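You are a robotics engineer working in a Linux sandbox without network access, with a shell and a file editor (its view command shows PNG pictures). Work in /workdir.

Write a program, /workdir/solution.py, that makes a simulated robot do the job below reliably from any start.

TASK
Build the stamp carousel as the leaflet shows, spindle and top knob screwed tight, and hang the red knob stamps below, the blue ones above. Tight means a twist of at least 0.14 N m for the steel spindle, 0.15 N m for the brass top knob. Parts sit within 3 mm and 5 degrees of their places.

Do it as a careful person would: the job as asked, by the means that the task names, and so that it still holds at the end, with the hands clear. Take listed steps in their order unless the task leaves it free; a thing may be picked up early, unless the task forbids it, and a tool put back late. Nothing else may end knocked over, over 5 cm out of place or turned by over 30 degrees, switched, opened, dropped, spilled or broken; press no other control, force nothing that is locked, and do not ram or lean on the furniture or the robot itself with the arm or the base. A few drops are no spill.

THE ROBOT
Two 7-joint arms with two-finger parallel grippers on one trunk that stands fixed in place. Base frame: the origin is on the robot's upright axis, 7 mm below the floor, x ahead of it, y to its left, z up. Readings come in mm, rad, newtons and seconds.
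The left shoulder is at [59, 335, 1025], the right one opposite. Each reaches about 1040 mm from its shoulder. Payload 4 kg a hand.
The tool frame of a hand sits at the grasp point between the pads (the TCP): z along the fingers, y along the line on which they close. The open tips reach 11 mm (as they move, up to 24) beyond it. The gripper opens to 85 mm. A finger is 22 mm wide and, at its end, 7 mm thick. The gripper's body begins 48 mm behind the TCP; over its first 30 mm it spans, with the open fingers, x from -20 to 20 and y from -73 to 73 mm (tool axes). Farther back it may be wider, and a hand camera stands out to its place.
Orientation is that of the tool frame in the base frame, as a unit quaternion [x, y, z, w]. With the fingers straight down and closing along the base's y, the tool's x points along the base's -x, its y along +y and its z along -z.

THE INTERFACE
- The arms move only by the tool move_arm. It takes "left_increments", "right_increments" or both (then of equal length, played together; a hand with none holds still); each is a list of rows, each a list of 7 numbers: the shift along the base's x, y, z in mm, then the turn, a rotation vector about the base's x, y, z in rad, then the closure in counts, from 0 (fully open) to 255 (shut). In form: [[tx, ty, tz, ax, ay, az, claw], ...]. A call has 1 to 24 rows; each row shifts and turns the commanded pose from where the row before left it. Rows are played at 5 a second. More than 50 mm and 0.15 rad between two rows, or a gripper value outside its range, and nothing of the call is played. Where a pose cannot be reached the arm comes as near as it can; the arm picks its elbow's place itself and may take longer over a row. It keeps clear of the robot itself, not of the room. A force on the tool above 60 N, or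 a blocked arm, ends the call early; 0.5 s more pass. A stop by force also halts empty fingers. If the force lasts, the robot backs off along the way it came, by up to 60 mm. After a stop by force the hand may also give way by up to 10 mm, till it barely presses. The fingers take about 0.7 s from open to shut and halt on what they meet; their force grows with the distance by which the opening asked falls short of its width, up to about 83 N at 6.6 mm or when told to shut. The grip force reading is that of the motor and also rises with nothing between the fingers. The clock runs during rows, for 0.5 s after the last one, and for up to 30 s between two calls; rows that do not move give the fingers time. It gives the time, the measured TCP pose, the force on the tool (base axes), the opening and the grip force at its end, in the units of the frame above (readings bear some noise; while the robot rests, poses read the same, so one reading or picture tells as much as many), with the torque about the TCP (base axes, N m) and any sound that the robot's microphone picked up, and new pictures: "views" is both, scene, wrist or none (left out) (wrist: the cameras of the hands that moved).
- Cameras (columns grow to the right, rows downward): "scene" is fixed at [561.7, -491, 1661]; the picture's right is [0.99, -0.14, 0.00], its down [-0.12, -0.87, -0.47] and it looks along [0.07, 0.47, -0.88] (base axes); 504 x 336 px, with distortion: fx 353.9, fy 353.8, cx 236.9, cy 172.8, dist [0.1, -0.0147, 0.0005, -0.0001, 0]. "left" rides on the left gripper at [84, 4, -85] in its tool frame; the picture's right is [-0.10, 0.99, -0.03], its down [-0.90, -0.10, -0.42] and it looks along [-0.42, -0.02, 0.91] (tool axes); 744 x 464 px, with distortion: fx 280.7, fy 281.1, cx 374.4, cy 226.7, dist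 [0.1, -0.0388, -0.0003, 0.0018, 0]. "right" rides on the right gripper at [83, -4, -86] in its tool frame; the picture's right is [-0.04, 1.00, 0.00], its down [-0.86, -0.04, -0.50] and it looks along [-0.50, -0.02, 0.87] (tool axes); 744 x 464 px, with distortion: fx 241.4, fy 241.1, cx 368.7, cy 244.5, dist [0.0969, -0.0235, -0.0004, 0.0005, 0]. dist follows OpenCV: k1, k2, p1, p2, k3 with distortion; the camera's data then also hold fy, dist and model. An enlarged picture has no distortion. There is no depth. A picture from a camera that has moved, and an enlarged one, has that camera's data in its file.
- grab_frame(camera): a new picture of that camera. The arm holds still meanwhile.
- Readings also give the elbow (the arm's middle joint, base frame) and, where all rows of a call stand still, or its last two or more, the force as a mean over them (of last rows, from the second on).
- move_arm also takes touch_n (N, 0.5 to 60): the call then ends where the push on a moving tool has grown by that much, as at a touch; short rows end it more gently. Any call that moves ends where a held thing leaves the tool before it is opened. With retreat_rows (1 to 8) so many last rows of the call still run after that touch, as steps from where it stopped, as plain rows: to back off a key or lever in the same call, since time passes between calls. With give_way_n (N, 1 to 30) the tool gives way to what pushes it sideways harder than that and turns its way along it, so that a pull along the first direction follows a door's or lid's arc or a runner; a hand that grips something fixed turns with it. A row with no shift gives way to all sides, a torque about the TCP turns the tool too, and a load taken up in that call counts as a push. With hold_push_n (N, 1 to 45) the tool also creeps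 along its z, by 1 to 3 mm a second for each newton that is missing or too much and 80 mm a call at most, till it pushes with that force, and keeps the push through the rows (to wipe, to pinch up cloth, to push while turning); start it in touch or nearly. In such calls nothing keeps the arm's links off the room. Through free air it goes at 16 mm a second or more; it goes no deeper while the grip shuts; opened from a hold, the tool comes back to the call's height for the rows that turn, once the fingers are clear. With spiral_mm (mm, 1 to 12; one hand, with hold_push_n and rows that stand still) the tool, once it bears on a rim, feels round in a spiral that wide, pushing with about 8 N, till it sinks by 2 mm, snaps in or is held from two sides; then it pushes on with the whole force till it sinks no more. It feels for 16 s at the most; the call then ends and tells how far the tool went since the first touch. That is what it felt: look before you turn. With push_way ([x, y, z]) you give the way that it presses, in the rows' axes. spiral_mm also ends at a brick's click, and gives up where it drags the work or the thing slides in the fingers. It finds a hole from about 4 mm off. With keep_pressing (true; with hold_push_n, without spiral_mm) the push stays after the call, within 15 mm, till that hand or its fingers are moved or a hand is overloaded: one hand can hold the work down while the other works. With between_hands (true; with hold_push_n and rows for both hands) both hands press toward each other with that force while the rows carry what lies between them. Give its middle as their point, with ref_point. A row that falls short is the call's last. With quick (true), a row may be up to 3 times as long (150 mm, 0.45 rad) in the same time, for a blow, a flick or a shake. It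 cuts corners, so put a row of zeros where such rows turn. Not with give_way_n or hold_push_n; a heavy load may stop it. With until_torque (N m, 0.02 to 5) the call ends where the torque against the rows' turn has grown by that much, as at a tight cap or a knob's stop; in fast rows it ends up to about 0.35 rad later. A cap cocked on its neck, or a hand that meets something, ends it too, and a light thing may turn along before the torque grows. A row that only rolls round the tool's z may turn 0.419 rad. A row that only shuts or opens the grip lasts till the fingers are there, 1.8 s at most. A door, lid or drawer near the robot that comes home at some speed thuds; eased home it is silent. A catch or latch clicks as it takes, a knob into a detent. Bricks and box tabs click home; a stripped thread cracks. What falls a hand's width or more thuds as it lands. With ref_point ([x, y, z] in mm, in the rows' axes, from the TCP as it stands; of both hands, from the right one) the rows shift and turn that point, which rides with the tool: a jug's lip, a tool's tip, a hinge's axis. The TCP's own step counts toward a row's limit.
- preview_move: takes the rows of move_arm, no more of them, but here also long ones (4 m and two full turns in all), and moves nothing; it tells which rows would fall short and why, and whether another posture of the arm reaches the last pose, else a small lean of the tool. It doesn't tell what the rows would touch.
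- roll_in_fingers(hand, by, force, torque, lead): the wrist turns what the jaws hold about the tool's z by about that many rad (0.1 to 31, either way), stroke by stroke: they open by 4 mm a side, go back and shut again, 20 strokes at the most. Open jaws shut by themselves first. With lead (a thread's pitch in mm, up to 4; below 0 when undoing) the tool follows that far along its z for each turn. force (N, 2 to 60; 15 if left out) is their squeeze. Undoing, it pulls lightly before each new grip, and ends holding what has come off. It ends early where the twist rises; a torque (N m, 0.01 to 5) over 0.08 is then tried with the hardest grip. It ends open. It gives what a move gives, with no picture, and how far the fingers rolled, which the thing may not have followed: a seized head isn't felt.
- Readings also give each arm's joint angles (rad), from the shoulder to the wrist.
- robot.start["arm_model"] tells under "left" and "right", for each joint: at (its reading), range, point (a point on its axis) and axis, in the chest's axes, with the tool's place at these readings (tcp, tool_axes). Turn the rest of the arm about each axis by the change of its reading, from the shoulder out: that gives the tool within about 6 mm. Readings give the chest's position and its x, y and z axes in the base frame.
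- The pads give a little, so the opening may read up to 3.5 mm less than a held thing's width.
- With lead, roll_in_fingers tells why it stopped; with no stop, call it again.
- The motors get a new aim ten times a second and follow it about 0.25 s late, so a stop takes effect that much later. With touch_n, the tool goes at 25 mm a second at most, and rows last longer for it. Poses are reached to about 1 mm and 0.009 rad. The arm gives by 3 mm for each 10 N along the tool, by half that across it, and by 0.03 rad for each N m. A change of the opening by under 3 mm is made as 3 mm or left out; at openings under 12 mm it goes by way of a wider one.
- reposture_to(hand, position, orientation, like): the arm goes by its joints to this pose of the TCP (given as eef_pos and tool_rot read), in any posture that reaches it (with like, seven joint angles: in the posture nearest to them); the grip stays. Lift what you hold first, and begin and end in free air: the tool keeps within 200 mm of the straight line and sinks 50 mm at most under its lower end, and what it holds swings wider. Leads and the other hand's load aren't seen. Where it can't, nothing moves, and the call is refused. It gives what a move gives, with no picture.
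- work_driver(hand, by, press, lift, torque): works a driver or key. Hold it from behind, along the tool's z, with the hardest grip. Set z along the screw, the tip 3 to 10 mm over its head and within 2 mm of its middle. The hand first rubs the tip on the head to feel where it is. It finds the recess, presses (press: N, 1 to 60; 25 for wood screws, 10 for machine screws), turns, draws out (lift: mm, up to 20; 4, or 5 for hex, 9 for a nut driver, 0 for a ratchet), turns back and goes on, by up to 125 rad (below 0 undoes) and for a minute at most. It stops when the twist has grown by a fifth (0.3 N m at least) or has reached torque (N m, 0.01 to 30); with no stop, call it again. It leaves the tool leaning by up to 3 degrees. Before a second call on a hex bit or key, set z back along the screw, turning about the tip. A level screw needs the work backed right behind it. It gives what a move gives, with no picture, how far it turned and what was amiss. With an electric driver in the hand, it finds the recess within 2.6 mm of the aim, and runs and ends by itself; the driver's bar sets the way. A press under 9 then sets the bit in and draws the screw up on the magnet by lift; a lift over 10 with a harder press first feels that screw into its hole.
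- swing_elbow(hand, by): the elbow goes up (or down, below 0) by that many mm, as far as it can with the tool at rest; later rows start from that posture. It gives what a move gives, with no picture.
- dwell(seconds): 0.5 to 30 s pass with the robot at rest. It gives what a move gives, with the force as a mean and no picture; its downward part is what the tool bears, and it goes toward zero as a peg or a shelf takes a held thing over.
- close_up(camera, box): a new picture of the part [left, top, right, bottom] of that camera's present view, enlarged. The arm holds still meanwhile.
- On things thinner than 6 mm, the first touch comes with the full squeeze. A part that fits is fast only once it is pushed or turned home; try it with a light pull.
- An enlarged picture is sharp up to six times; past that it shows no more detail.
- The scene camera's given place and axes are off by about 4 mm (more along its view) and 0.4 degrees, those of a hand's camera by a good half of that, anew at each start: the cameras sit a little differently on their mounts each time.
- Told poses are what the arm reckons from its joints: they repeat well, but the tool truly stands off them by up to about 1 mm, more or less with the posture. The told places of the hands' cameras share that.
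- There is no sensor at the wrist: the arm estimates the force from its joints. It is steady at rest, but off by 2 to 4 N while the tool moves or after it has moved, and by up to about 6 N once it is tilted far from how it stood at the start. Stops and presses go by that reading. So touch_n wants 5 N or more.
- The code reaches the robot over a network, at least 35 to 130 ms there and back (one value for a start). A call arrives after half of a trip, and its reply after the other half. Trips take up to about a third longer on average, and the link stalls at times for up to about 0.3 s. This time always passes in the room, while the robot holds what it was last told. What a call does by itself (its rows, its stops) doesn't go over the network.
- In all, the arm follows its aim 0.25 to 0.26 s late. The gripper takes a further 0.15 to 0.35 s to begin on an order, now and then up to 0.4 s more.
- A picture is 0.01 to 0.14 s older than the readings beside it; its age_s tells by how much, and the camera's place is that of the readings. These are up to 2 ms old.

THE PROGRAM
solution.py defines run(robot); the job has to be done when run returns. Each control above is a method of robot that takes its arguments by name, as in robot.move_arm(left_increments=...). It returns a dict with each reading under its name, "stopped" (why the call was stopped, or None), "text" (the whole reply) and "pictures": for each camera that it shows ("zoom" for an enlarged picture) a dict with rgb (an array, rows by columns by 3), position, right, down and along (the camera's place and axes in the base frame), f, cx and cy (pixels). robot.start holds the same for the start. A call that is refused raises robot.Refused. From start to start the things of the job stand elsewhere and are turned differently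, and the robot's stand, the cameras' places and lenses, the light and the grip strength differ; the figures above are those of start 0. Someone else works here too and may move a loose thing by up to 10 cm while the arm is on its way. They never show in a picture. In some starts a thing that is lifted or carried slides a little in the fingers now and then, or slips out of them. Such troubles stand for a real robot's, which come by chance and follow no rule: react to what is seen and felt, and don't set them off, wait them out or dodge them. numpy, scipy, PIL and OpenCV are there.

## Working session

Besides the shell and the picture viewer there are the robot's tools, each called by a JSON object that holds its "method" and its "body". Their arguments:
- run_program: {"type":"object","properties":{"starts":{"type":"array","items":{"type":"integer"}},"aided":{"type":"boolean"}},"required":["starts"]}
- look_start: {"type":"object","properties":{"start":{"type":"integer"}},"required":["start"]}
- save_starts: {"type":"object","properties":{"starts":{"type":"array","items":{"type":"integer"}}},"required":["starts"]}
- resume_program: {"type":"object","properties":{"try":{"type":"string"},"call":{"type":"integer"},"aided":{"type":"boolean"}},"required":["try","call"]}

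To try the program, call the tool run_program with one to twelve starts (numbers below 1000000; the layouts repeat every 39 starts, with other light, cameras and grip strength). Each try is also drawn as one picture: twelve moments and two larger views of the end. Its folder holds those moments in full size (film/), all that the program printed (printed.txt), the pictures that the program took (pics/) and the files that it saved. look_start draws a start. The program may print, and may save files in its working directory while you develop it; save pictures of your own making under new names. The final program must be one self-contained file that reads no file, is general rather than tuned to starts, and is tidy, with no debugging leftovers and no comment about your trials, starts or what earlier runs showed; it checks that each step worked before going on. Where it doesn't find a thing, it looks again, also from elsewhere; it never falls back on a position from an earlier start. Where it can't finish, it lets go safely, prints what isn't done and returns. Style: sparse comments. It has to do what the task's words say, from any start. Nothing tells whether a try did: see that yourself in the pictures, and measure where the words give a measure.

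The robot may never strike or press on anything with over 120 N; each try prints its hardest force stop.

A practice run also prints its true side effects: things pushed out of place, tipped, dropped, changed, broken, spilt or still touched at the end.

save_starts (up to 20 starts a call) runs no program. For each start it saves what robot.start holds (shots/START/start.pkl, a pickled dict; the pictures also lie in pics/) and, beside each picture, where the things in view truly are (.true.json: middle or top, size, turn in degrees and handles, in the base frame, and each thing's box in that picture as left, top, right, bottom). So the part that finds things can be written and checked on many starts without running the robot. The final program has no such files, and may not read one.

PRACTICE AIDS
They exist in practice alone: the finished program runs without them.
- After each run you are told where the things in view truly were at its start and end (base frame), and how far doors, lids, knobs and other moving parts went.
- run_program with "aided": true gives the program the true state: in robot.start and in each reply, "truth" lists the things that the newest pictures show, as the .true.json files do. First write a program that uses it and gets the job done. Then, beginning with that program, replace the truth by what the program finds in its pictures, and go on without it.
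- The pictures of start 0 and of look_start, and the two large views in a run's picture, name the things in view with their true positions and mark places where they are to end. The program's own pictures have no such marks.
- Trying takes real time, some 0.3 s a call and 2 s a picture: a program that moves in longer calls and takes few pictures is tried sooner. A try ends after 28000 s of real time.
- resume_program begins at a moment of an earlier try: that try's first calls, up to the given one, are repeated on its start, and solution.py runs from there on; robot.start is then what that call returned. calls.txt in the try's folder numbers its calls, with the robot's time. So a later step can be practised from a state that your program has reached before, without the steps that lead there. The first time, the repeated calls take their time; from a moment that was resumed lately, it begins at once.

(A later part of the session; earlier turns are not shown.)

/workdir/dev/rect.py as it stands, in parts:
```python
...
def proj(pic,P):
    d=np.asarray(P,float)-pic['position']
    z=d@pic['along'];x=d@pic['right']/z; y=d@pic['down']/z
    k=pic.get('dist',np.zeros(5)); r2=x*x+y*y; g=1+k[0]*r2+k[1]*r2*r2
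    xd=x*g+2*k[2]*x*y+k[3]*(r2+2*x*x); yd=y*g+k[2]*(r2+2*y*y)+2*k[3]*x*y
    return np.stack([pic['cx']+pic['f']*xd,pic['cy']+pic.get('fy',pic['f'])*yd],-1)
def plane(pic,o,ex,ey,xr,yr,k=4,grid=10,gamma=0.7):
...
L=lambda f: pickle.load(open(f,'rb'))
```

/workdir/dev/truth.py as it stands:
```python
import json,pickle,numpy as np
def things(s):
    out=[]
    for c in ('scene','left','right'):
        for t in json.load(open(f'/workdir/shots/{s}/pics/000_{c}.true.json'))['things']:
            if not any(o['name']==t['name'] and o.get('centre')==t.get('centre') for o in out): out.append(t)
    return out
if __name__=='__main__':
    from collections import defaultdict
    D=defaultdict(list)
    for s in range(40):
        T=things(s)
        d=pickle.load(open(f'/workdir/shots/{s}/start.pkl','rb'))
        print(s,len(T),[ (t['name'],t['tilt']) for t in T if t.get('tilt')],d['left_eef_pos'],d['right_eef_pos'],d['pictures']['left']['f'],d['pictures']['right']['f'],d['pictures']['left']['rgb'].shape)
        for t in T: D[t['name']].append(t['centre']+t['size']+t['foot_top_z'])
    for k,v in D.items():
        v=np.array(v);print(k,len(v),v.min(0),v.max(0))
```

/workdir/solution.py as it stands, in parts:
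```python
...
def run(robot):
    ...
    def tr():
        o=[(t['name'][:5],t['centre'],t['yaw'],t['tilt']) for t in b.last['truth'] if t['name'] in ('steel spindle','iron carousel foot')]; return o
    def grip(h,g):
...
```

View /workdir/my/a.png

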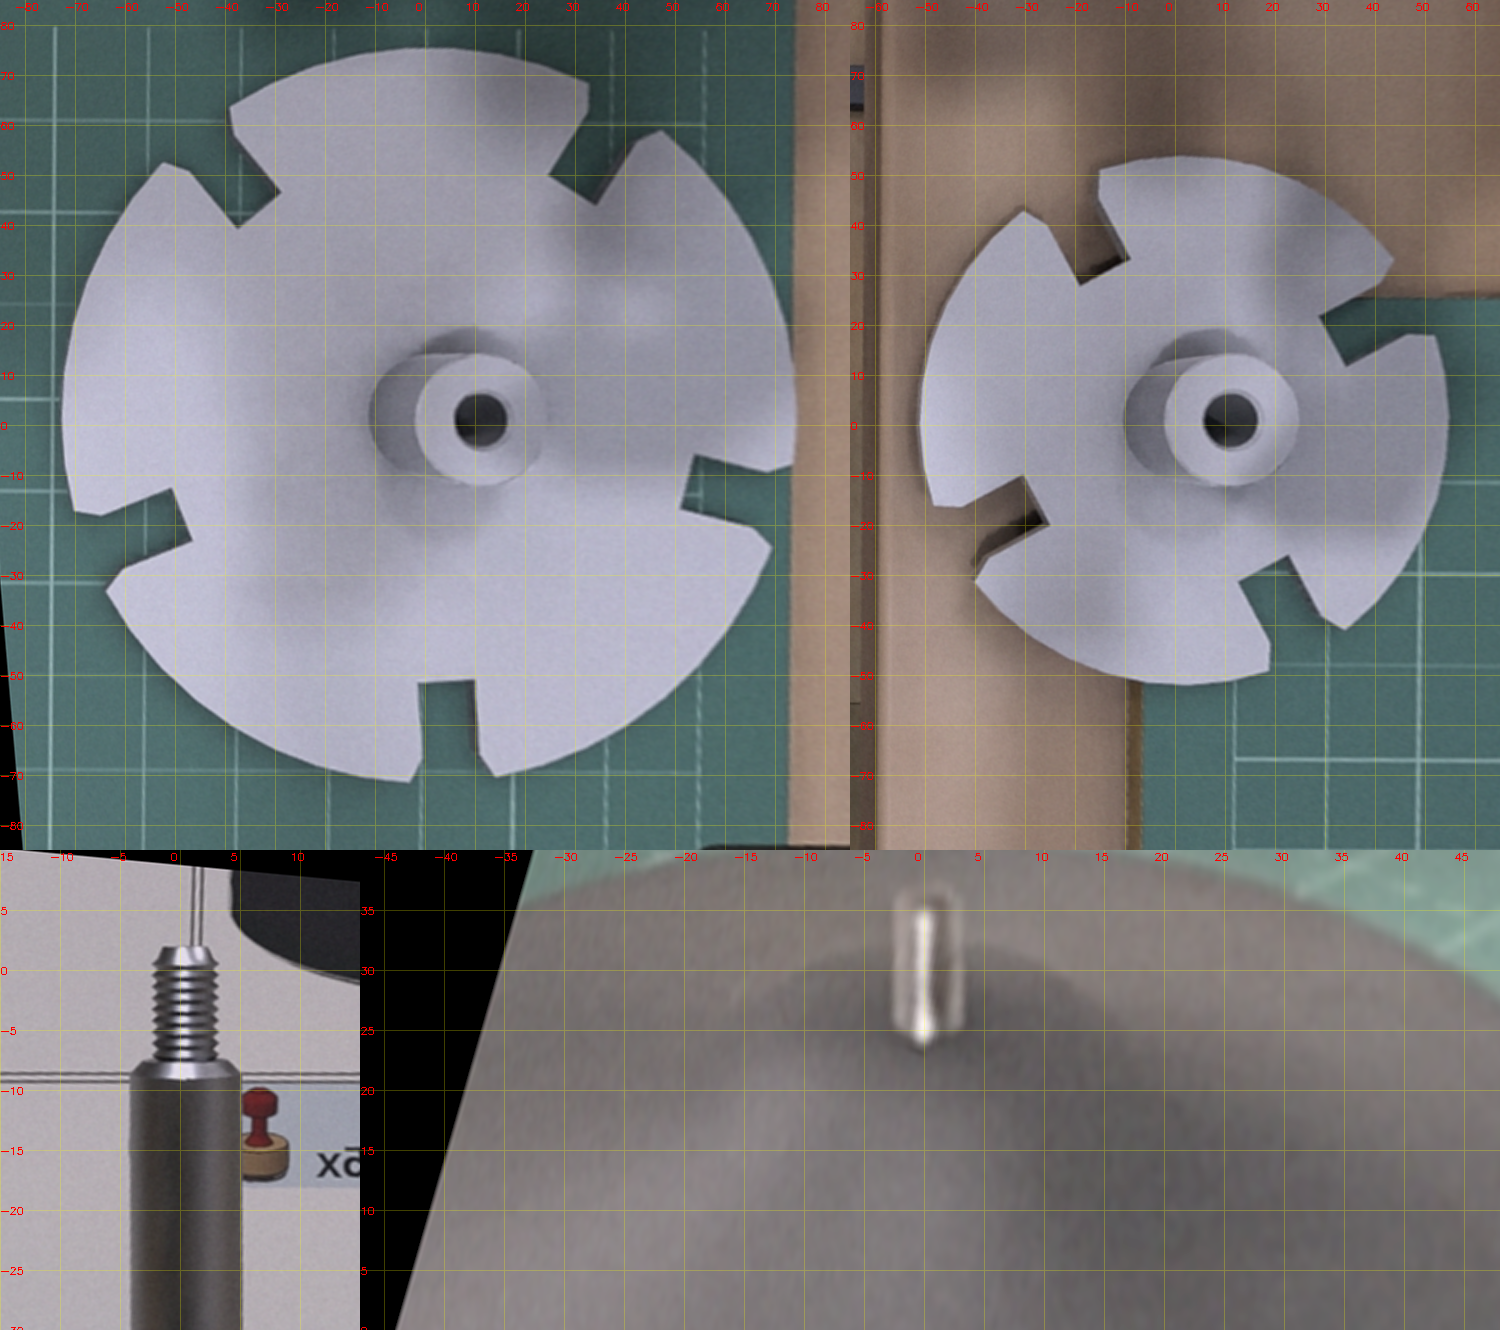

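View /workdir/my/b.png

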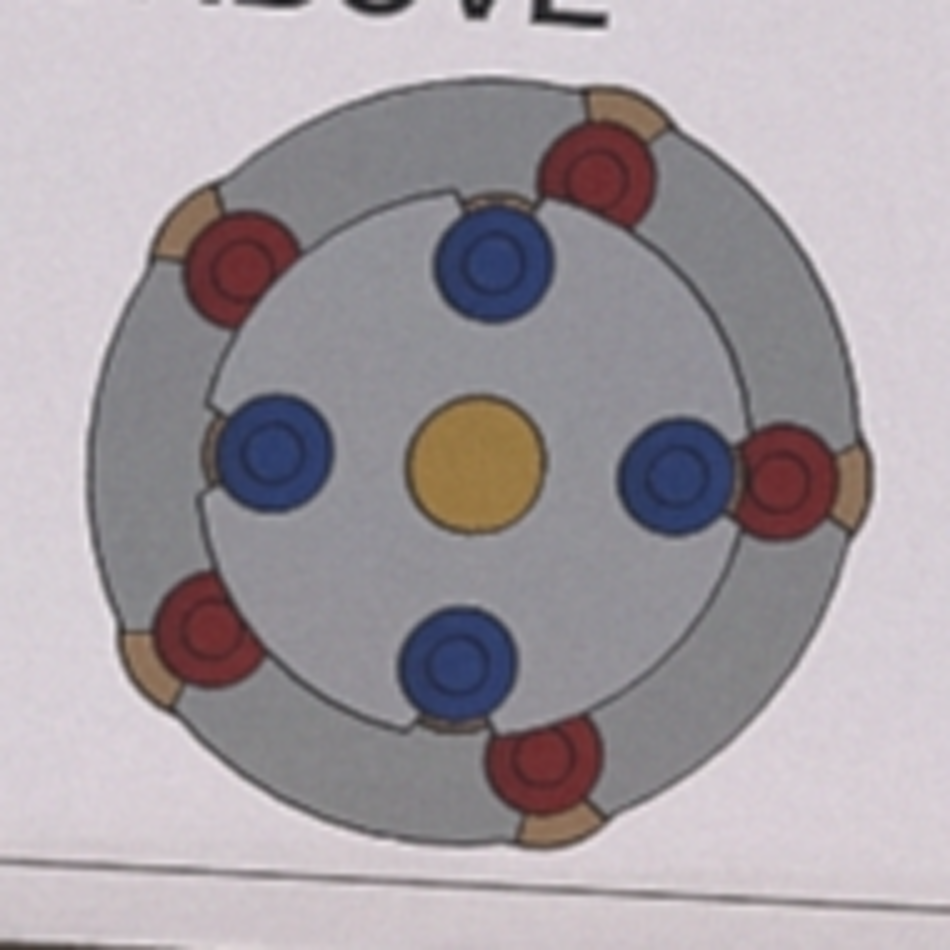

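```bash
cd /workdir; python3 - <<'E'
import sys; sys.path.insert(0,'dev')
from rect import *
from scipy.optimize import least_squares
D='runs/003_start1/'
a=L(D+'leaf.pkl'); b=L(D+'sptop.pkl')
obs=[(a,(-1,1),(488,98)),(a,(-1,0),(463,307)),(a,(1,0),(166,294)),(b,(1,1),(291,9)),(b,(1,0),(274,256)),(b,(-1,0),(615,278))]
def P(x,c):
    f=np.array([np.cos(x[3]),np.sin(x[3]),0]); l=np.array([-f[1],f[0],0])
    return x[:3]+l*c[0]*x[4]/2+c[1]*x[5]*(f*np.cos(x[6])+[0,0,np.sin(x[6])])
r=least_squares(lambda x:np.concatenate([proj(p,P(x,c))-(743-u[0],463-u[1]) for p,c,u in obs]),[650,60,750,0,400,300,.8]); print(r.x.round(2),r.fun.round(1))
ims=[]
from truth import things
for s in range(39):
    d=L(f'shots/{s}/start.pkl'); p=d['pictures']['scene']
    T={t['name']:t for t in things(s)}
    sp=np.array(T['steel spindle']['centre']); z=T['steel spindle']['foot_top_z'][0]
    u=np.array([np.cos(r.x[6]),0,np.sin(r.x[6])])
    im=plane(p,[sp[0]+85,sp[1]-120,z-5],[0,-1,0],u,(-260,260),(-40,380),k=1,grid=1000,gamma=1)
    im=cv2.resize(im,(260,210),interpolation=cv2.INTER_AREA); cv2.putText(im,str(s),(2,14),0,.5,(0,0,255),1); ims.append(im)
ims+= [ims[0]*0]*3
cv2.imwrite('my/a.png',np.vstack([np.hstack(ims[i:i+7]) for i in range(0,42,7)]))
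E
```

```text
[6.6835e+02 1.0580e+02 7.5521e+02 6.0000e-02 4.1851e+02 2.9764e+02
 1.0500e+00] [ 0.  -0.3 -1.1 -0.3 -0.1 -1.3 -0.5  0.2  0.4  1.4  0.9 -0.2]
```

View /workdir/my/a.png

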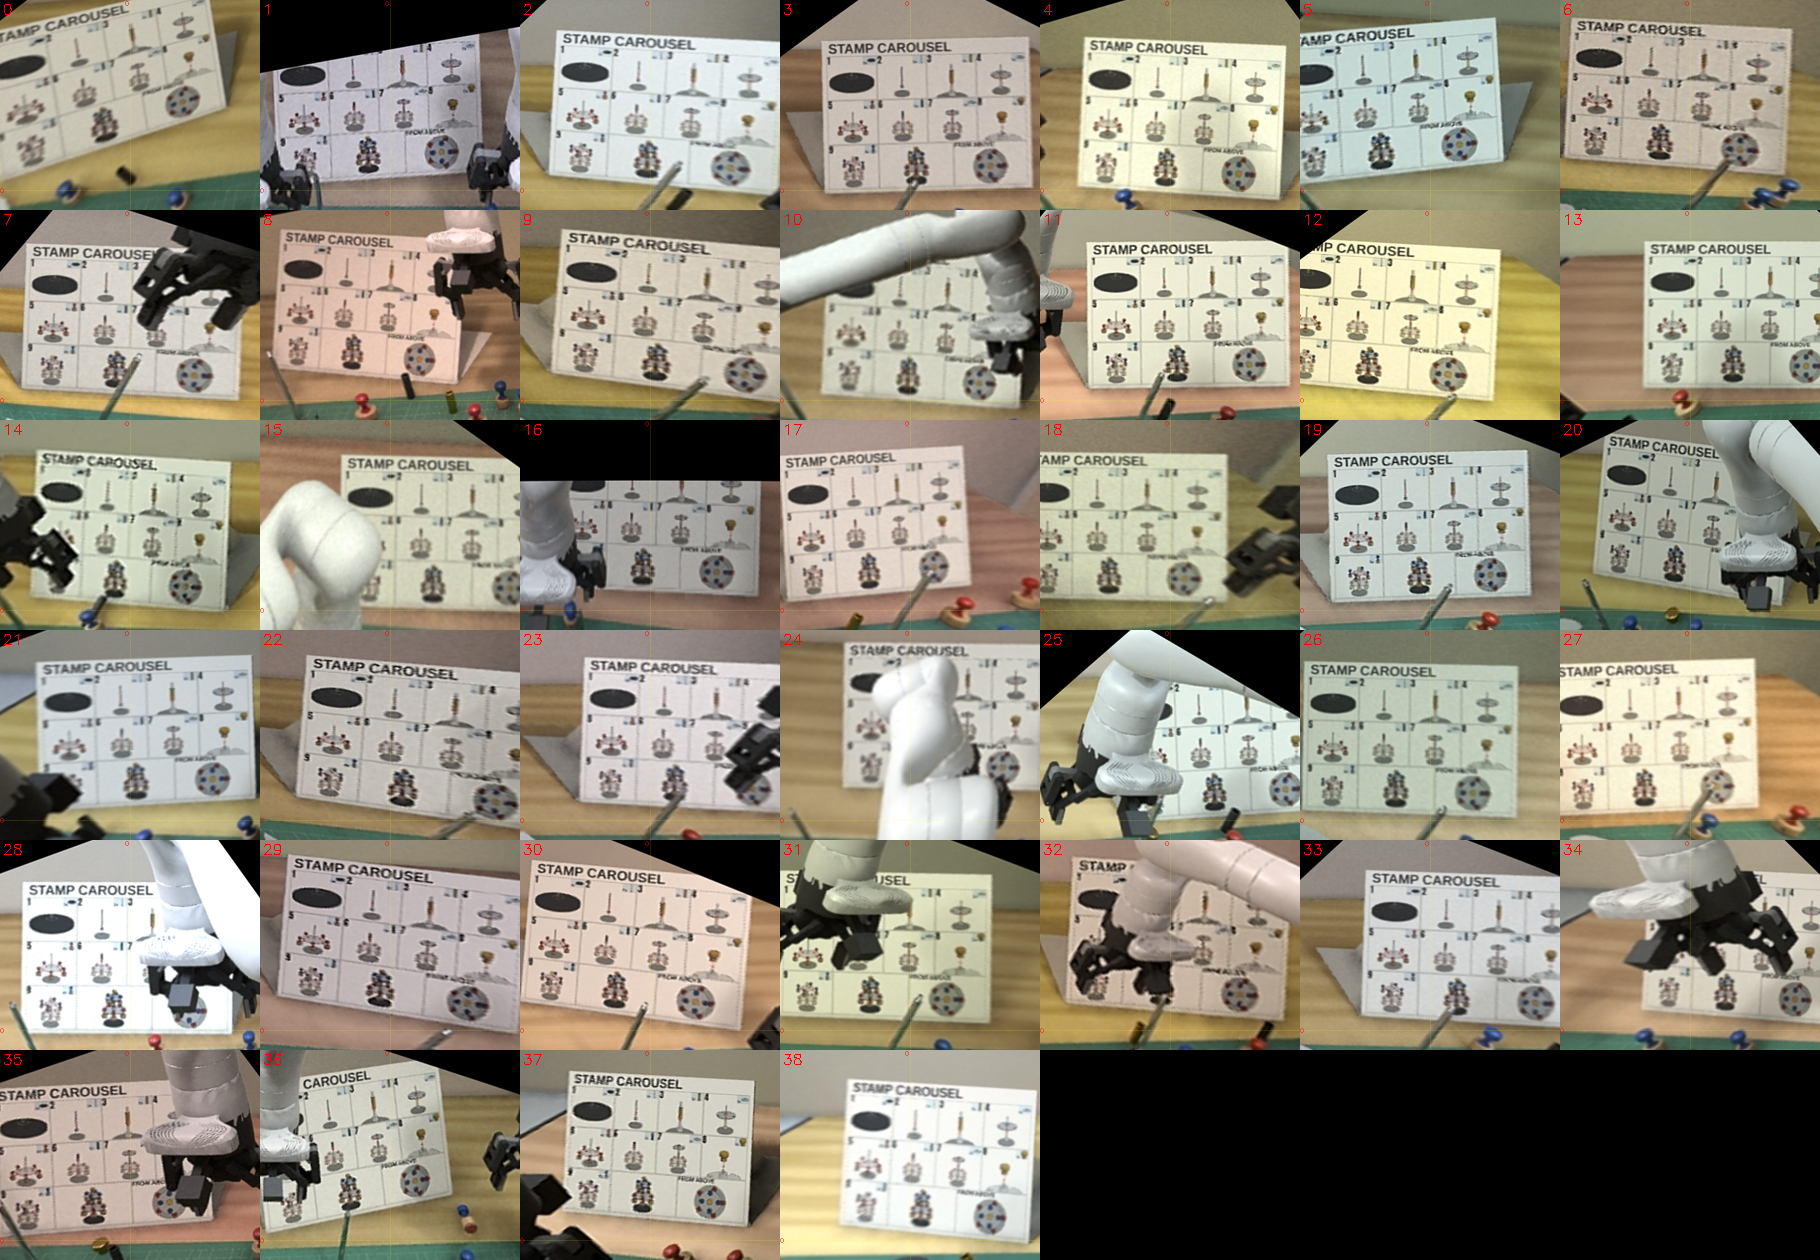

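```bash
mkdir -p /workdir/dev/src; cd /workdir/dev
cat > src/10_head.py <<'E'
"""Builds the stamp carousel in the leaflet's order and hangs the stamps on it.

Units: mm, rad, N. The parts are found by fitting their outlines to the hand cameras' pictures.
"""
import itertools

import cv2
import numpy as np
from scipy.spatial.transform import Rotation

X, Y, UP = np.eye(3)
DOWN = np.diag([-1.0, 1.0, -1.0])
DEG = np.pi / 180


class Trouble(Exception):
    """A step did not work and may be tried again."""


class Slipped(Trouble):
    """The held part has left the fingers."""


class OutOfReach(Trouble):
    """The arm cannot go that way."""


# ---------------------------------------------------------------- geometry

def norm(v):
    return np.linalg.norm(v, axis=-1)


def unit(v):
    return v / np.maximum(norm(v), 1e-9)[..., None]


def dot(a, b):
    return (a * b).sum(-1)


def wrap(angle, period=2 * np.pi):
    return (angle + period / 2) % period - period / 2


def heading(angle):
    return np.stack([np.cos(angle), np.sin(angle), np.zeros_like(angle, float)], -1)


def bearing(v):
    return np.arctan2(v[..., 1], v[..., 0])


def turn(vector):
    return Rotation.from_rotvec(vector).as_matrix()


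def turn_vector(matrix):
    return Rotation.from_matrix(matrix).as_rotvec()


def swing(a, b):
    """The shortest turn that takes the direction a to b."""
    across = np.cross(a, b)
    return unit(across + 1e-9 * X) * np.arctan2(norm(across), a @ b)


class Pose:
    def __init__(self, p, R=np.eye(3)):
        self.p, self.R = np.array(p, float), np.array(R, float)

    def __matmul__(self, other):
        return Pose(self.p + self.R @ other.p, self.R @ other.R)

    @property
    def axis(self):
        return self.R[:, 2]

    @property
    def tilt(self):
        return np.arccos(np.clip(self.R[2, 2], -1, 1))

    def inverse(self):
        return Pose(-self.p @ self.R, self.R.T)

    def to_world(self, points):
        return points @ self.R.T + self.p

    def to_local(self, points):
        return (points - self.p) @ self.R

    def shifted(self, by):
        return Pose(self.p + by, self.R)

    def turned(self, vector, about=None):
        about = self.p if about is None else about
        R = turn(vector)
        return Pose(about + R @ (self.p - about), R @ self.R)


def box(xs, ys, zs):
    return np.array(list(itertools.product(xs, ys, zs)), float)

E
cat > src/50_arm.py <<'E'

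# ---------------------------------------------------------------- arms

def tool_pose(p, yaw, lean=np.zeros(3)):
    return Pose(p, turn(lean) @ turn(yaw * UP) @ DOWN)


def yaw_and_lean(pose):
    lean = swing(-UP, pose.axis)
    return bearing(-(turn(-lean) @ pose.R)[:, 0]), lean


def line(a, b, step=40.0, spin=0):
    """Poses from a to b; spin adds whole turns about the upright."""
    (yaw_a, lean_a), (yaw_b, lean_b) = yaw_and_lean(a), yaw_and_lean(b)
    yaw, lean = wrap(yaw_b - yaw_a) + 2 * np.pi * spin, lean_b - lean_a
    count = int(max(norm(b.p - a.p) / step, (abs(yaw) + norm(lean)) / 0.145)) + 1
    return [tool_pose(a.p + t * (b.p - a.p), yaw_a + t * yaw, lean_a + t * lean)
            for t in np.arange(1, count + 1) / count]


class Link:
    """The robot with its newest readings."""

    def __init__(self, robot):
        self.robot, self.now = robot, dict(robot.start)

    def call(self, name, **arguments):
        try:
            reply = getattr(self.robot, name)(**arguments)
        except self.robot.Refused as refusal:
            raise OutOfReach(f"{name} was refused: {refusal}") from None
        self.now.update(reply)
        return reply


class Arm:
    def __init__(self, link, side):
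        self.link, self.side = link, side
        self.sign = 1 if side == "left" else -1
        model = link.now["arm_model"][side]
        joints = np.array(model["point"])
        self.shoulder = joints[1] + link.now["chest position"]
        self.upper, self.fore = norm(joints[3] - joints[1]), norm(joints[5] - joints[3])
        self.hand = norm(joints[5] - model["tcp"])
        self.aim = self.pose
        self.claw = self.counts(self.width)
        self.mount = np.zeros(6)
        self.held = None
        self.lens = View(link.now["pictures"][side], self)

    def reading(self, name):
        return np.array(self.link.now[f"{self.side}_{name}"], float)

    @property
    def pose(self):
        return Pose(self.reading("eef_pos"), Rotation.from_quat(self.reading("tool_rot")).as_matrix())

    @property
    def width(self):
        return float(self.reading("grip_width"))

    @staticmethod
    def counts(width):
        return int(np.clip(round((85.3 - width) * 2.97), 0, 255))

    def posture(self, pose):
        """Stretch, wrist bend and wrist roll at a pose, with the elbow up and a little out."""
        out = pose.p - self.hand * pose.axis - self.shoulder
        stretch = norm(out)
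        out = out / stretch
        along = min((self.upper ** 2 - self.fore ** 2 + stretch ** 2) / (2 * stretch), self.upper)
        side = unit(np.array([-out[1], out[0], 0.0]))
        raised = 0.94 * unit(UP - out * out[2]) + 0.34 * self.sign * side
        fore = unit((stretch - along) * out - np.sqrt(self.upper ** 2 - along ** 2) * raised)
        x, y, z = fore @ pose.R
        bend = np.arccos(np.clip(z, -1, 1)) * np.sign((fore - z * pose.axis) @ (out + 0.5 * UP))
        return stretch, bend, np.arctan2(-y, x)

    def strain(self, pose):
        """Zero in an easy posture, one at a joint's end."""
        stretch, bend, roll = self.posture(pose)
        return max(0.0, (stretch - 660) / 62, (320 - stretch) / 60, (0.7 - bend) / 0.45,
                   (bend - 1.6) / 0.36, (abs(roll) - 2.0) / 0.7)

    def sweep(self, a, b, step=40.0):
        """The line from a to b that keeps the wrist's roll within its range."""
        def roughness(path):
            rolls = np.unwrap([self.posture(pose)[2] for pose in [a] + path[::3] + [b]])
            if a is self.aim:
                rolls += 2 * np.pi * round((self.sign * self.reading("joint angles")[6] - rolls[0]) / (2 * np.pi))
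            return abs(rolls[-1])
        return min((line(a, b, step, spin) for spin in (0, -1, 1)), key=roughness)

    def rows(self, path):
        return [[*map(float, b.p - a.p), *map(float, turn_vector(b.R @ a.R.T)), self.claw]
                for a, b in zip([self.aim] + path, path)]

    def can_follow(self, path):
        every = -(-len(path) // 23)
        rows = self.rows(path[every - 1:-1:every] + path[-1:])
        reply = self.link.call("preview_move", **{f"{self.side}_increments": rows})
        return f"{self.side} hand would fall short" not in reply

    def follow(self, path, **options):
        """Plays a path. True if a stop that was asked for ended it."""
        for i in range(0, len(path), 24):
            piece = path[i:i + 24]
            reply = self.link.call("move_arm", **{f"{self.side}_increments": self.rows(piece)}, **options)
            why = reply["stopped"]
            if why:
                self.aim = self.pose if "measured" in why else Pose(self.pose.p, piece[-1].R)
                if "left the tool" in why:
                    raise Slipped("the part left the fingers")
                if "asked" in why:
                    return True
                self.aim = self.pose
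                raise Trouble(why)
            self.aim = piece[-1]
        if "hold_push_n" in options:
            self.aim = self.aim.shifted(self.aim.axis * ((self.pose.p - self.aim.p) @ self.aim.axis))
        if norm(self.pose.p - self.aim.p) > 12:
            self.aim = self.pose
            raise OutOfReach("the arm fell short")
        return False

    def go(self, pose, step=40.0, **options):
        return self.follow(line(self.aim, pose, step) + [pose], **options)

    def shift(self, by, step=40.0, **options):
        return self.go(self.aim.shifted(by), step, **options)

    def grip(self, width):
        self.claw = self.counts(width)
        self.follow([self.aim] * 2)

    def look(self, points=None):
        """A picture from this hand's camera, enlarged round the points if some are given."""
        if points is not None:
            pixels = self.lens.moved_to(self.pose).project(points)
            size = np.array(self.lens.size, float)
            low, high = np.maximum(pixels.min(0), 0), np.minimum(pixels.max(0), size)
            part = max(((high - low) / size).max(), 1 / 6)
            if part < 0.85:
                corner = np.clip((low + high - part * size) / 2, 0, (1 - part) * size)
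                frame = [int(v) for v in (*corner, *(corner + part * size))]
                return View(self.link.call("close_up", camera=self.side, box=frame)["pictures"]["zoom"], self)
        return View(self.link.call("grab_frame", camera=self.side)["pictures"][self.side], self)

E
cat > rec.py <<'E'


# ---- dev recorder
import pickle as _pk
class _Rec:
    def __init__(s,robot):
        s._r=robot; s.Refused=robot.Refused; s.start=robot.start; s._f=open('log.pkl','wb'); s._n=0; s._put('start',{},robot.start)
    def _put(s,name,kw,r):
        r=dict(r); r['pictures']={c:{**p,'rgb':cv2.imencode('.png',p['rgb'],[cv2.IMWRITE_PNG_COMPRESSION,1])[1]} for c,p in r.get('pictures',{}).items()}
        _pk.dump((name,kw,r),s._f); s._f.flush()
    def __getattr__(s,name):
        def f(**kw):
            r=getattr(s._r,name)(**kw); s._n+=1; s._put(name,kw,r)
            if r.get('stopped'): print('   [%d] %s stopped: %s'%(s._n,name,r['stopped']))
            for k in r:
                if 'sound' in k or 'short' in k or 'heard' in k: print('   [%d] %s: %s'%(s._n,k,str(r[k])[:300]))
            return r
        return f
_run=run
def run(robot):
    _run(_Rec(robot))
E
cat > x_survey.py <<'E'
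class View:
    def __init__(s,p,arm): pass
def run(robot):
    link=Link(robot); arms=[Arm(link,'left'),Arm(link,'right')]
    def travel(arm,pose):
        path=arm.sweep(arm.aim,pose,45)
        ok=arm.can_follow(path)
        arm.follow(path+[pose]*2)
        print(arm.side,ok,pose.p,arm.pose.p,np.round(arm.posture(pose),2),arm.reading('joint angles'),arm.reading('elbow'))
    def home(arm): return tool_pose([400,arm.sign*420,1070],arm.sign*2.0)
    for arm in arms:
        arm.shift(UP*max(0,1050-arm.aim.p[2]))
    travel(arms[1],home(arms[1]))
    for arm in arms:
        for i,(x,y,yaw,lean) in enumerate([(440,300,1.57,0),(530,140,1.57,0),(450,-10,1.57,0),(560,80,3.0,.3),(370,150,3.14,.05),(570,310,3.3,.3),(490,330,4.6,0)]):
            arm.claw=arm.counts(85.3 if i==6 else 3)
            travel(arm,tool_pose([x,arm.sign*y,1030],arm.sign*yaw,-lean*Y))
            arm.look()
        travel(arm,home(arm))
E
cat src/10_head.py src/50_arm.py x_survey.py rec.py > ../solution.py
```

```text
(no output)
```

{"method": "run_program", "body": {"starts": [0,14,17], "aided": true}}

```text
start 0: the program ran to its end; ended at 51 s after 50 calls; force stops 0; side effects: none; picture: runs/008_start0/film.png
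truly, at the start (base frame, mm): iron carousel foot middle [639.0, 5.0, 771.0], turned 92.0 degrees; brass spacer tube middle [524.0, -112.0, 778.0], turned -167.0 degrees; large slotted wheel middle [694.0, 303.0, 765.0], turned -49.0 degrees; red knob stamp middle [474.0, 142.0, 783.0], turned -109.0 degrees; red knob stamp middle [688.0, -123.0, 783.0], turned -168.0 degrees; red knob stamp middle [783.0, -278.0, 779.0], turned 163.0 degrees; red knob stamp middle [724.0, -190.0, 783.0], turned -144.0 degrees; red knob stamp middle [669.0, -176.0, 783.0], turned 22.0 degrees; black spacer tube middle [791.0, 55.0, 775.0], turned 89.0 degrees; small slotted wheel middle [454.0, 313.0, 765.0], turned 116.0 degrees; blue knob stamp middle [755.0, -72.0, 783.0], turned 117.0 degrees; blue knob stamp middle [500.0, -67.0, 783.0], turned -105.0 degrees; blue knob stamp middle [662.0, -304.0, 776.0], turned 13.0 degrees; blue knob stamp middle [766.0, 142.0, 783.0], turned -145.0 degrees; steel spindle middle [688.0, 167.0, 842.0], turned 166.0 degrees; brass top knob middle [508.0, 40.0, 766.0], turned 169.0 degrees
truly, at the end (base frame, mm): iron carousel foot middle [639.0, 5.0, 771.0], turned 92.0 degrees; brass spacer tube middle [524.0, -112.0, 778.0], turned -167.0 degrees; large slotted wheel middle [694.0, 303.0, 765.0], turned -49.0 degrees; red knob stamp middle [474.0, 142.0, 783.0], turned -109.0 degrees; red knob stamp middle [688.0, -123.0, 783.0], turned -168.0 degrees; red knob stamp middle [783.0, -278.0, 779.0], turned 163.0 degrees; red knob stamp middle [724.0, -190.0, 783.0], turned -144.0 degrees; red knob stamp middle [669.0, -176.0, 783.0], turned 22.0 degrees; black spacer tube middle [791.0, 55.0, 775.0], turned 89.0 degrees; small slotted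 wheel middle [454.0, 313.0, 765.0], turned 116.0 degrees; blue knob stamp middle [755.0, -72.0, 783.0], turned 117.0 degrees; blue knob stamp middle [500.0, -67.0, 783.0], turned -105.0 degrees; blue knob stamp middle [662.0, -304.0, 776.0], turned 13.0 degrees; blue knob stamp middle [766.0, 142.0, 783.0], turned -145.0 degrees; steel spindle middle [688.0, 167.0, 842.0], turned 166.0 degrees; brass top knob middle [508.0, 40.0, 766.0], turned 169.0 degrees
00.76   1.4   -1.09] [-0.808  0.148 -0.628  1.651  0.087  1.374  1.311] [  96.1 -377.1 1441. ]
left True [ 440.  300. 1030.] [ 440.   299.9 1030.3] [495.71   1.3    1.18] [-0.293  0.225 -0.457  1.681  0.103  1.257  1.384] [ 146.1  361.9 1435.9]
left True [ 530.  140. 1030.] [ 529.5  140.1 1029.5] [599.48   1.43   0.95] [ 0.113  0.532 -0.471  1.257  0.236  1.405  1.005] [ 270.1  312.3 1388.9]
left True [ 450.  -10. 1030.] [ 449.4   -9.8 1030.1] [609.51   1.45   0.63] [ 0.45   0.56  -0.483  1.213  0.253  1.426  0.665] [ 260.9  239.1 1383. ]
left True [ 560.   80. 1030.] [ 560.3   80.1 1029.7] [569.     1.15  -0.75] [ 0.485  0.435 -0.094  1.398  0.225  1.066 -0.51 ] [ 218.9  252.1 1407.1]
left True [ 370.  150. 1030.] [ 369.9  150.4 1030. ] [469.84   1.25  -0.89] [ 0.435  0.117 -0.122  1.791  0.042  1.19  -0.571] [ 106.1  315.  1443.2]
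left True [ 570.  310. 1030.] [ 569.8  310.3 1030.2] [517.18   1.    -0.56] [ 0.091  0.291  0.061  1.609 -0.007  0.941 -0.192] [ 181.1  324.  1428. ]
left True [ 490.  330. 1030.] [ 489.5  331.  1029.9] [533.97   1.33  -1.75] [ 0.223  0.309  0.307  1.552 -0.089  1.295 -1.363] [ 188.  307. 1425.]
left True [ 400.  420. 1070.] [ 400.   420.6 1070.3] [499.53   1.4    1.09] [-0.216  0.103  0.056  1.672 -0.009  1.367  1.414] [ 101.   345.1 1443.1]
right True [ 440. -300. 1030.] [ 439.6 -300.  1030.4] [496.89   1.3   -1.18] [-0.557  0.29  -0.817  1.67   0.216  1.278  1.264] [ 154.  -397.  1428.9]
right True [ 530. -140. 1030.] [ 529.6 -139.8 1029.7] [600.48   1.43  -0.95] [-0.017  0.592 -0.737  1.244  0.384  1.445  0.888] [ 291.1 -341.1 1375.9]
right True [ 450.   10. 1030.] [ 449.9    9.5 1030.5] [610.08   1.45  -0.63] [ 0.326  0.616 -0.74   1.203  0.401  1.464  0.555] [ 289.  -259.9 1371.1]
right True [ 560.  -80. 1030.] [ 559.9  -80.  1030.7] [569.79   1.15   0.74] [ 0.335  0.452 -0.333  1.396  0.36   1.087 -0.614] [ 233.9 -275.8 1404.1]
right True [ 370. -150. 1030.] [ 370.1 -150.5 1030.3] [470.53   1.25   0.88] [ 0.222  0.131 -0.367  1.784  0.08   1.192 -0.611] [ 112.  -324.  1442.1]
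right True [ 570. -310. 1030.] [ 570.3 -310.8 1030.1] [518.44   1.01   0.56] [-0.122  0.305 -0.218  1.599  0.105  0.948 -0.284] [ 184.1 -351.2 1426.1]
right True [ 490. -330. 1030.] [ 489.4 -331.  1030.8] [535.26   1.34   1.75] [ 0.024  0.302  0.04   1.546 -0.014  1.29  -1.438] [ 186.  -332.3 1426. ]
right True [ 400. -420. 1070.] [ 400.  -420.6 1070.2] [500.76   1.4   -1.09] [-0.433  0.11  -0.188  1.667  0.021  1.365  1.382] [  99.1 -354.1 1443.1]

start 14: the program ran to its end; ended at 50 s after 50 calls; force stops 0; side effects: none; picture: runs/008_start14/film.png
truly, at the start (base frame, mm): iron carousel foot middle [423.0, -81.0, 773.0], turned -97.0 degrees; brass spacer tube middle [434.0, -209.0, 781.0], turned -156.0 degrees; large slotted wheel middle [550.0, 254.0, 768.0], turned 76.0 degrees; red knob stamp middle [378.0, -356.0, 786.0], turned 46.0 degrees; red knob stamp middle [243.0, 15.0, 778.0], turned 176.0 degrees; red knob stamp middle [445.0, -431.0, 778.0], turned 16.0 degrees; red knob stamp middle [311.0, -31.0, 786.0], turned -106.0 degrees; red knob stamp middle [379.0, -235.0, 786.0], turned -74.0 degrees; black spacer tube middle [594.0, -26.0, 763.0], turned 89.0 degrees; small slotted wheel middle [305.0, 260.0, 768.0], turned -59.0 degrees; blue knob stamp middle [514.0, -123.0, 786.0], turned 14.0 degrees; blue knob stamp middle [325.0, -291.0, 786.0], turned 139.0 degrees; blue knob stamp middle [554.0, -58.0, 786.0], turned -150.0 degrees; blue knob stamp middle [310.0, -351.0, 786.0], turned -74.0 degrees; steel spindle middle [516.0, 25.0, 846.0], turned 91.0 degrees; brass top knob middle [239.0, -89.0, 761.0], turned 44.0 degrees
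truly, at the end (base frame, mm): iron carousel foot middle [423.0, -81.0, 773.0], turned -97.0 degrees; brass spacer tube middle [434.0, -209.0, 781.0], turned -156.0 degrees; large slotted wheel middle [550.0, 254.0, 768.0], turned 76.0 degrees; red knob stamp middle [378.0, -356.0, 786.0], turned 46.0 degrees; red knob stamp middle [445.0, -431.0, 778.0], turned 16.0 degrees; red knob stamp middle [311.0, -31.0, 786.0], turned -106.0 degrees; red knob stamp middle [379.0, -235.0, 786.0], turned -74.0 degrees; black spacer tube middle [594.0, -26.0, 763.0], turned 89.0 degrees; small slotted wheel middle [305.0, 260.0, 768.0], turned -59.0 degrees; blue knob stamp middle [514.0, -123.0, 786.0], turned 14.0 degrees; blue knob stamp middle [325.0, -291.0, 786.0], turned 139.0 degrees; blue knob stamp middle [554.0, -58.0, 786.0], turned -150.0 degrees; blue knob stamp middle [310.0, -351.0, 786.0], turned -74.0 degrees; steel spindle middle [516.0, 25.0, 846.0], turned 91.0 degrees; brass top knob middle [239.0, -89.0, 761.0], turned 44.0 degrees
 [499.64   1.4   -1.09] [-0.522  0.12  -0.293  1.66   0.031  1.372  1.372] [  99. -359. 1443.]
left True [ 440.  300. 1030.] [ 440.3  300.2 1030.2] [493.97   1.29   1.17] [-0.07   0.204 -0.175  1.686  0.035  1.253  1.456] [ 144.   341.1 1437.2]
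left True [ 530.  140. 1030.] [ 530.5  140.4 1030.1] [597.72   1.43   0.94] [ 0.244  0.503 -0.232  1.257  0.113  1.395  1.101] [ 257.   286.1 1394. ]
left True [ 450.  -10. 1030.] [ 450.7   -9.7 1030.3] [608.06   1.44   0.62] [ 0.562  0.534 -0.271  1.213  0.138  1.412  0.752] [ 243.   222.1 1387.8]
left True [ 560.   80. 1030.] [ 560.5   80.5 1030.2] [567.38   1.15  -0.75] [ 0.613  0.429  0.106  1.403  0.119  1.052 -0.426] [ 207.3  233.  1406.8]
left True [ 370.  150. 1030.] [ 370.8  150.1 1029.9] [468.39   1.24  -0.89] [ 0.611  0.115  0.077  1.792  0.019  1.192 -0.541] [ 103.   306.1 1443. ]
left True [ 570.  310. 1030.] [ 570.5  311.  1030.3] [515.36   1.    -0.56] [ 0.271  0.295  0.302  1.616 -0.105  0.944 -0.106] [ 181.2  302.  1427. ]
left True [ 490.  330. 1030.] [ 490.2  330.7 1030.3] [532.16   1.33  -1.75] [ 0.391  0.326  0.548  1.555 -0.175  1.307 -1.279] [ 190.   282.9 1421.9]
left True [ 400.  420. 1070.] [ 399.9  421.1 1070. ] [497.95   1.4    1.09] [-0.044  0.099  0.251  1.679 -0.026  1.365  1.438] [ 103.1  337.  1443.1]
right True [ 440. -300. 1030.] [ 440.4 -299.2 1029.8] [495.79   1.3   -1.18] [-0.286  0.232 -0.454  1.676  0.106  1.262  1.386] [ 147.9 -362.  1435. ]
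right True [ 530. -140. 1030.] [ 530.  -138.6 1029.9] [599.51   1.43  -0.95] [ 0.105  0.543 -0.492  1.244  0.248  1.417  1.   ] [ 274.  -314.2 1386.9]
right True [ 450.   10. 1030.] [ 450.2   11.  1030.1] [609.43   1.45  -0.63] [ 0.442  0.571 -0.503  1.201  0.262  1.436  0.665] [ 266. -240. 1381.]
right True [ 560.  -80. 1030.] [ 560.3  -79.7 1030.5] [568.98   1.15   0.75] [ 0.471  0.433 -0.112  1.401  0.23   1.063 -0.511] [ 218.9 -255.  1407. ]
right True [ 370. -150. 1030.] [ 370.5 -149.5 1029.8] [469.78   1.25   0.89] [ 0.421  0.12  -0.14   1.787  0.045  1.19  -0.571] [ 108.2 -315.1 1443.1]
right True [ 570. -310. 1030.] [ 570.4 -309.5 1030.1] [517.29   1.     0.56] [ 0.079  0.293  0.045  1.606 -0.003  0.944 -0.192] [ 182.2 -326.  1427. ]
right True [ 490. -330. 1030.] [ 490.2 -330.  1029.7] [534.09   1.33   1.75] [ 0.209  0.307  0.291  1.553 -0.093  1.29  -1.363] [ 186.9 -309.  1425. ]
right True [ 400. -420. 1070.] [ 400.  -419.3 1069.1] [499.64   1.4   -1.09] [-0.223  0.105  0.04   1.674 -0.002  1.367  1.408] [ 101.9 -345.1 1443. ]

start 17: the program ran to its end; ended at 52 s after 50 calls; force stops 0; side effects: none; picture: runs/008_start17/film.png
truly, at the start (base frame, mm): iron carousel foot middle [551.0, 13.0, 756.0], turned -93.0 degrees; brass spacer tube middle [621.0, 143.0, 764.0], turned 40.0 degrees; large slotted wheel middle [526.0, 257.0, 750.0], turned 38.0 degrees; red knob stamp middle [440.0, -350.0, 770.0], turned -147.0 degrees; red knob stamp middle [694.0, -257.0, 766.0], turned 89.0 degrees; red knob stamp middle [647.0, -74.0, 770.0], turned 107.0 degrees; red knob stamp middle [590.0, -331.0, 770.0], turned 115.0 degrees; red knob stamp middle [375.0, -308.0, 770.0], turned -112.0 degrees; black spacer tube middle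 [408.0, 35.0, 769.0], turned -141.0 degrees; small slotted wheel middle [327.0, 249.0, 750.0], turned 74.0 degrees; blue knob stamp middle [349.0, -11.0, 770.0], turned 109.0 degrees; blue knob stamp middle [394.0, -92.0, 770.0], turned 8.0 degrees; blue knob stamp middle [443.0, -27.0, 770.0], turned -91.0 degrees; blue knob stamp middle [582.0, -85.0, 770.0], turned 85.0 degrees; steel spindle middle [597.0, 98.0, 832.0], turned -28.0 degrees; brass top knob middle [342.0, -187.0, 743.0], turned -81.0 degrees
truly, at the end (base frame, mm): iron carousel foot middle [551.0, 13.0, 756.0], turned -93.0 degrees; brass spacer tube middle [621.0, 143.0, 764.0], turned 40.0 degrees; large slotted wheel middle [526.0, 257.0, 750.0], turned 38.0 degrees; red knob stamp middle [440.0, -350.0, 770.0], turned -147.0 degrees; red knob stamp middle [694.0, -257.0, 766.0], turned 89.0 degrees; red knob stamp middle [647.0, -74.0, 770.0], turned 107.0 degrees; red knob stamp middle [590.0, -331.0, 770.0], turned 115.0 degrees; red knob stamp middle [375.0, -308.0, 770.0], turned -112.0 degrees; black spacer tube middle [408.0, 35.0, 769.0], turned -141.0 degrees; small slotted wheel middle [327.0, 249.0, 750.0], turned 74.0 degrees; blue knob stamp middle [349.0, -11.0, 770.0], turned 109.0 degrees; blue knob stamp middle [394.0, -92.0, 770.0], turned 8.0 degrees; blue knob stamp middle [443.0, -27.0, 770.0], turned -91.0 degrees; blue knob stamp middle [582.0, -85.0, 770.0], turned 85.0 degrees; steel spindle middle [597.0, 98.0, 832.0], turned -28.0 degrees; brass top knob middle [342.0, -187.0, 743.0], turned -81.0 degrees
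01.46   1.4   -1.1 ] [-1.096  0.211 -1.009  1.646  0.182  1.382  1.208] [  91.2 -408.  1437. ]
left True [ 440.  300. 1030.] [ 439.9  299.9 1030. ] [492.94   1.29   1.18] [ 0.122  0.194  0.058  1.695 -0.014  1.251  1.51 ] [ 141.   325.1 1438.1]
left True [ 530.  140. 1030.] [ 529.9  140.  1030. ] [596.57   1.42   0.94] [ 0.391  0.487  0.017  1.267 -0.009  1.384  1.196] [ 244.   260.1 1397. ]
left True [ 450.  -10. 1030.] [ 449.7   -9.9 1029.9] [607.     1.44   0.62] [ 0.693  0.513 -0.038  1.223  0.019  1.401  0.841] [ 222.1  202.  1391. ]
left True [ 560.   80. 1030.] [ 560.6   80.1 1030. ] [566.27   1.15  -0.75] [ 0.78   0.438  0.365  1.414 -0.024  1.044 -0.319] [ 192.   206.8 1404.9]
left True [ 370.  150. 1030.] [ 370.1  150.2 1030. ] [467.41   1.24  -0.89] [ 0.843  0.112  0.337  1.799 -0.014  1.194 -0.497] [  97.1  296.9 1442.9]
left True [ 570.  310. 1030.] [ 570.7  310.5 1030.1] [514.28   1.    -0.56] [ 0.438  0.312  0.532  1.62  -0.209  0.958 -0.016] [ 182.1  280.  1424. ]
left True [ 490.  330. 1030.] [ 489.8  330.6 1029.9] [531.11   1.33  -1.75] [ 0.579  0.367  0.829  1.566 -0.276  1.326 -1.173] [ 194.1  251.  1416.2]
left True [ 400.  420. 1070.] [ 400.1  421.3 1069.9] [497.14   1.4    1.09] [ 0.138  0.101  0.454  1.682 -0.045  1.367  1.466] [ 105.9  329.9 1443. ]
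right True [ 440. -300. 1030.] [ 439.5 -299.8 1030. ] [497.47   1.3   -1.18] [-0.721  0.375 -1.094  1.667  0.342  1.309  1.136] [ 166. -435. 1418.]
right True [ 530. -140. 1030.] [ 529.5 -140.8 1030. ] [600.87   1.43  -0.95] [-0.103  0.649 -0.935  1.244  0.508  1.485  0.801] [ 308.  -364.1 1362.9]
right True [ 450.   10. 1030.] [ 449.7    9.7 1029.7] [610.12   1.45  -0.63] [ 0.257  0.668 -0.916  1.203  0.515  1.499  0.478] [ 311.  -272.2 1358. ]
right True [ 560.  -80. 1030.] [ 559.8  -80.5 1030.5] [570.01   1.15   0.74] [ 0.213  0.483 -0.534  1.393  0.473  1.119 -0.691] [ 249.8 -295.  1399. ]
right True [ 370. -150. 1030.] [ 369.8 -150.2 1030. ] [470.68   1.25   0.88] [ 0.04   0.15  -0.581  1.78   0.122  1.196 -0.656] [ 119.1 -333.9 1441.2]
right True [ 570. -310. 1030.] [ 570.3 -311.2 1029.8] [519.09   1.01   0.56] [-0.271  0.326 -0.426  1.595  0.202  0.955 -0.368] [ 186.  -371.1 1424.2]
right True [ 490. -330. 1030.] [ 489.1 -331.2 1030.4] [535.94   1.34   1.74] [-0.113  0.314 -0.148  1.536  0.047  1.297 -1.497] [ 187.  -350.2 1425. ]
right True [ 400. -420. 1070.] [ 399.7 -421.1 1069.8] [501.46   1.4   -1.1 ] [-0.649  0.126 -0.436  1.66   0.054  1.365  1.346] [  96.  -364.9 1442.9]
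```

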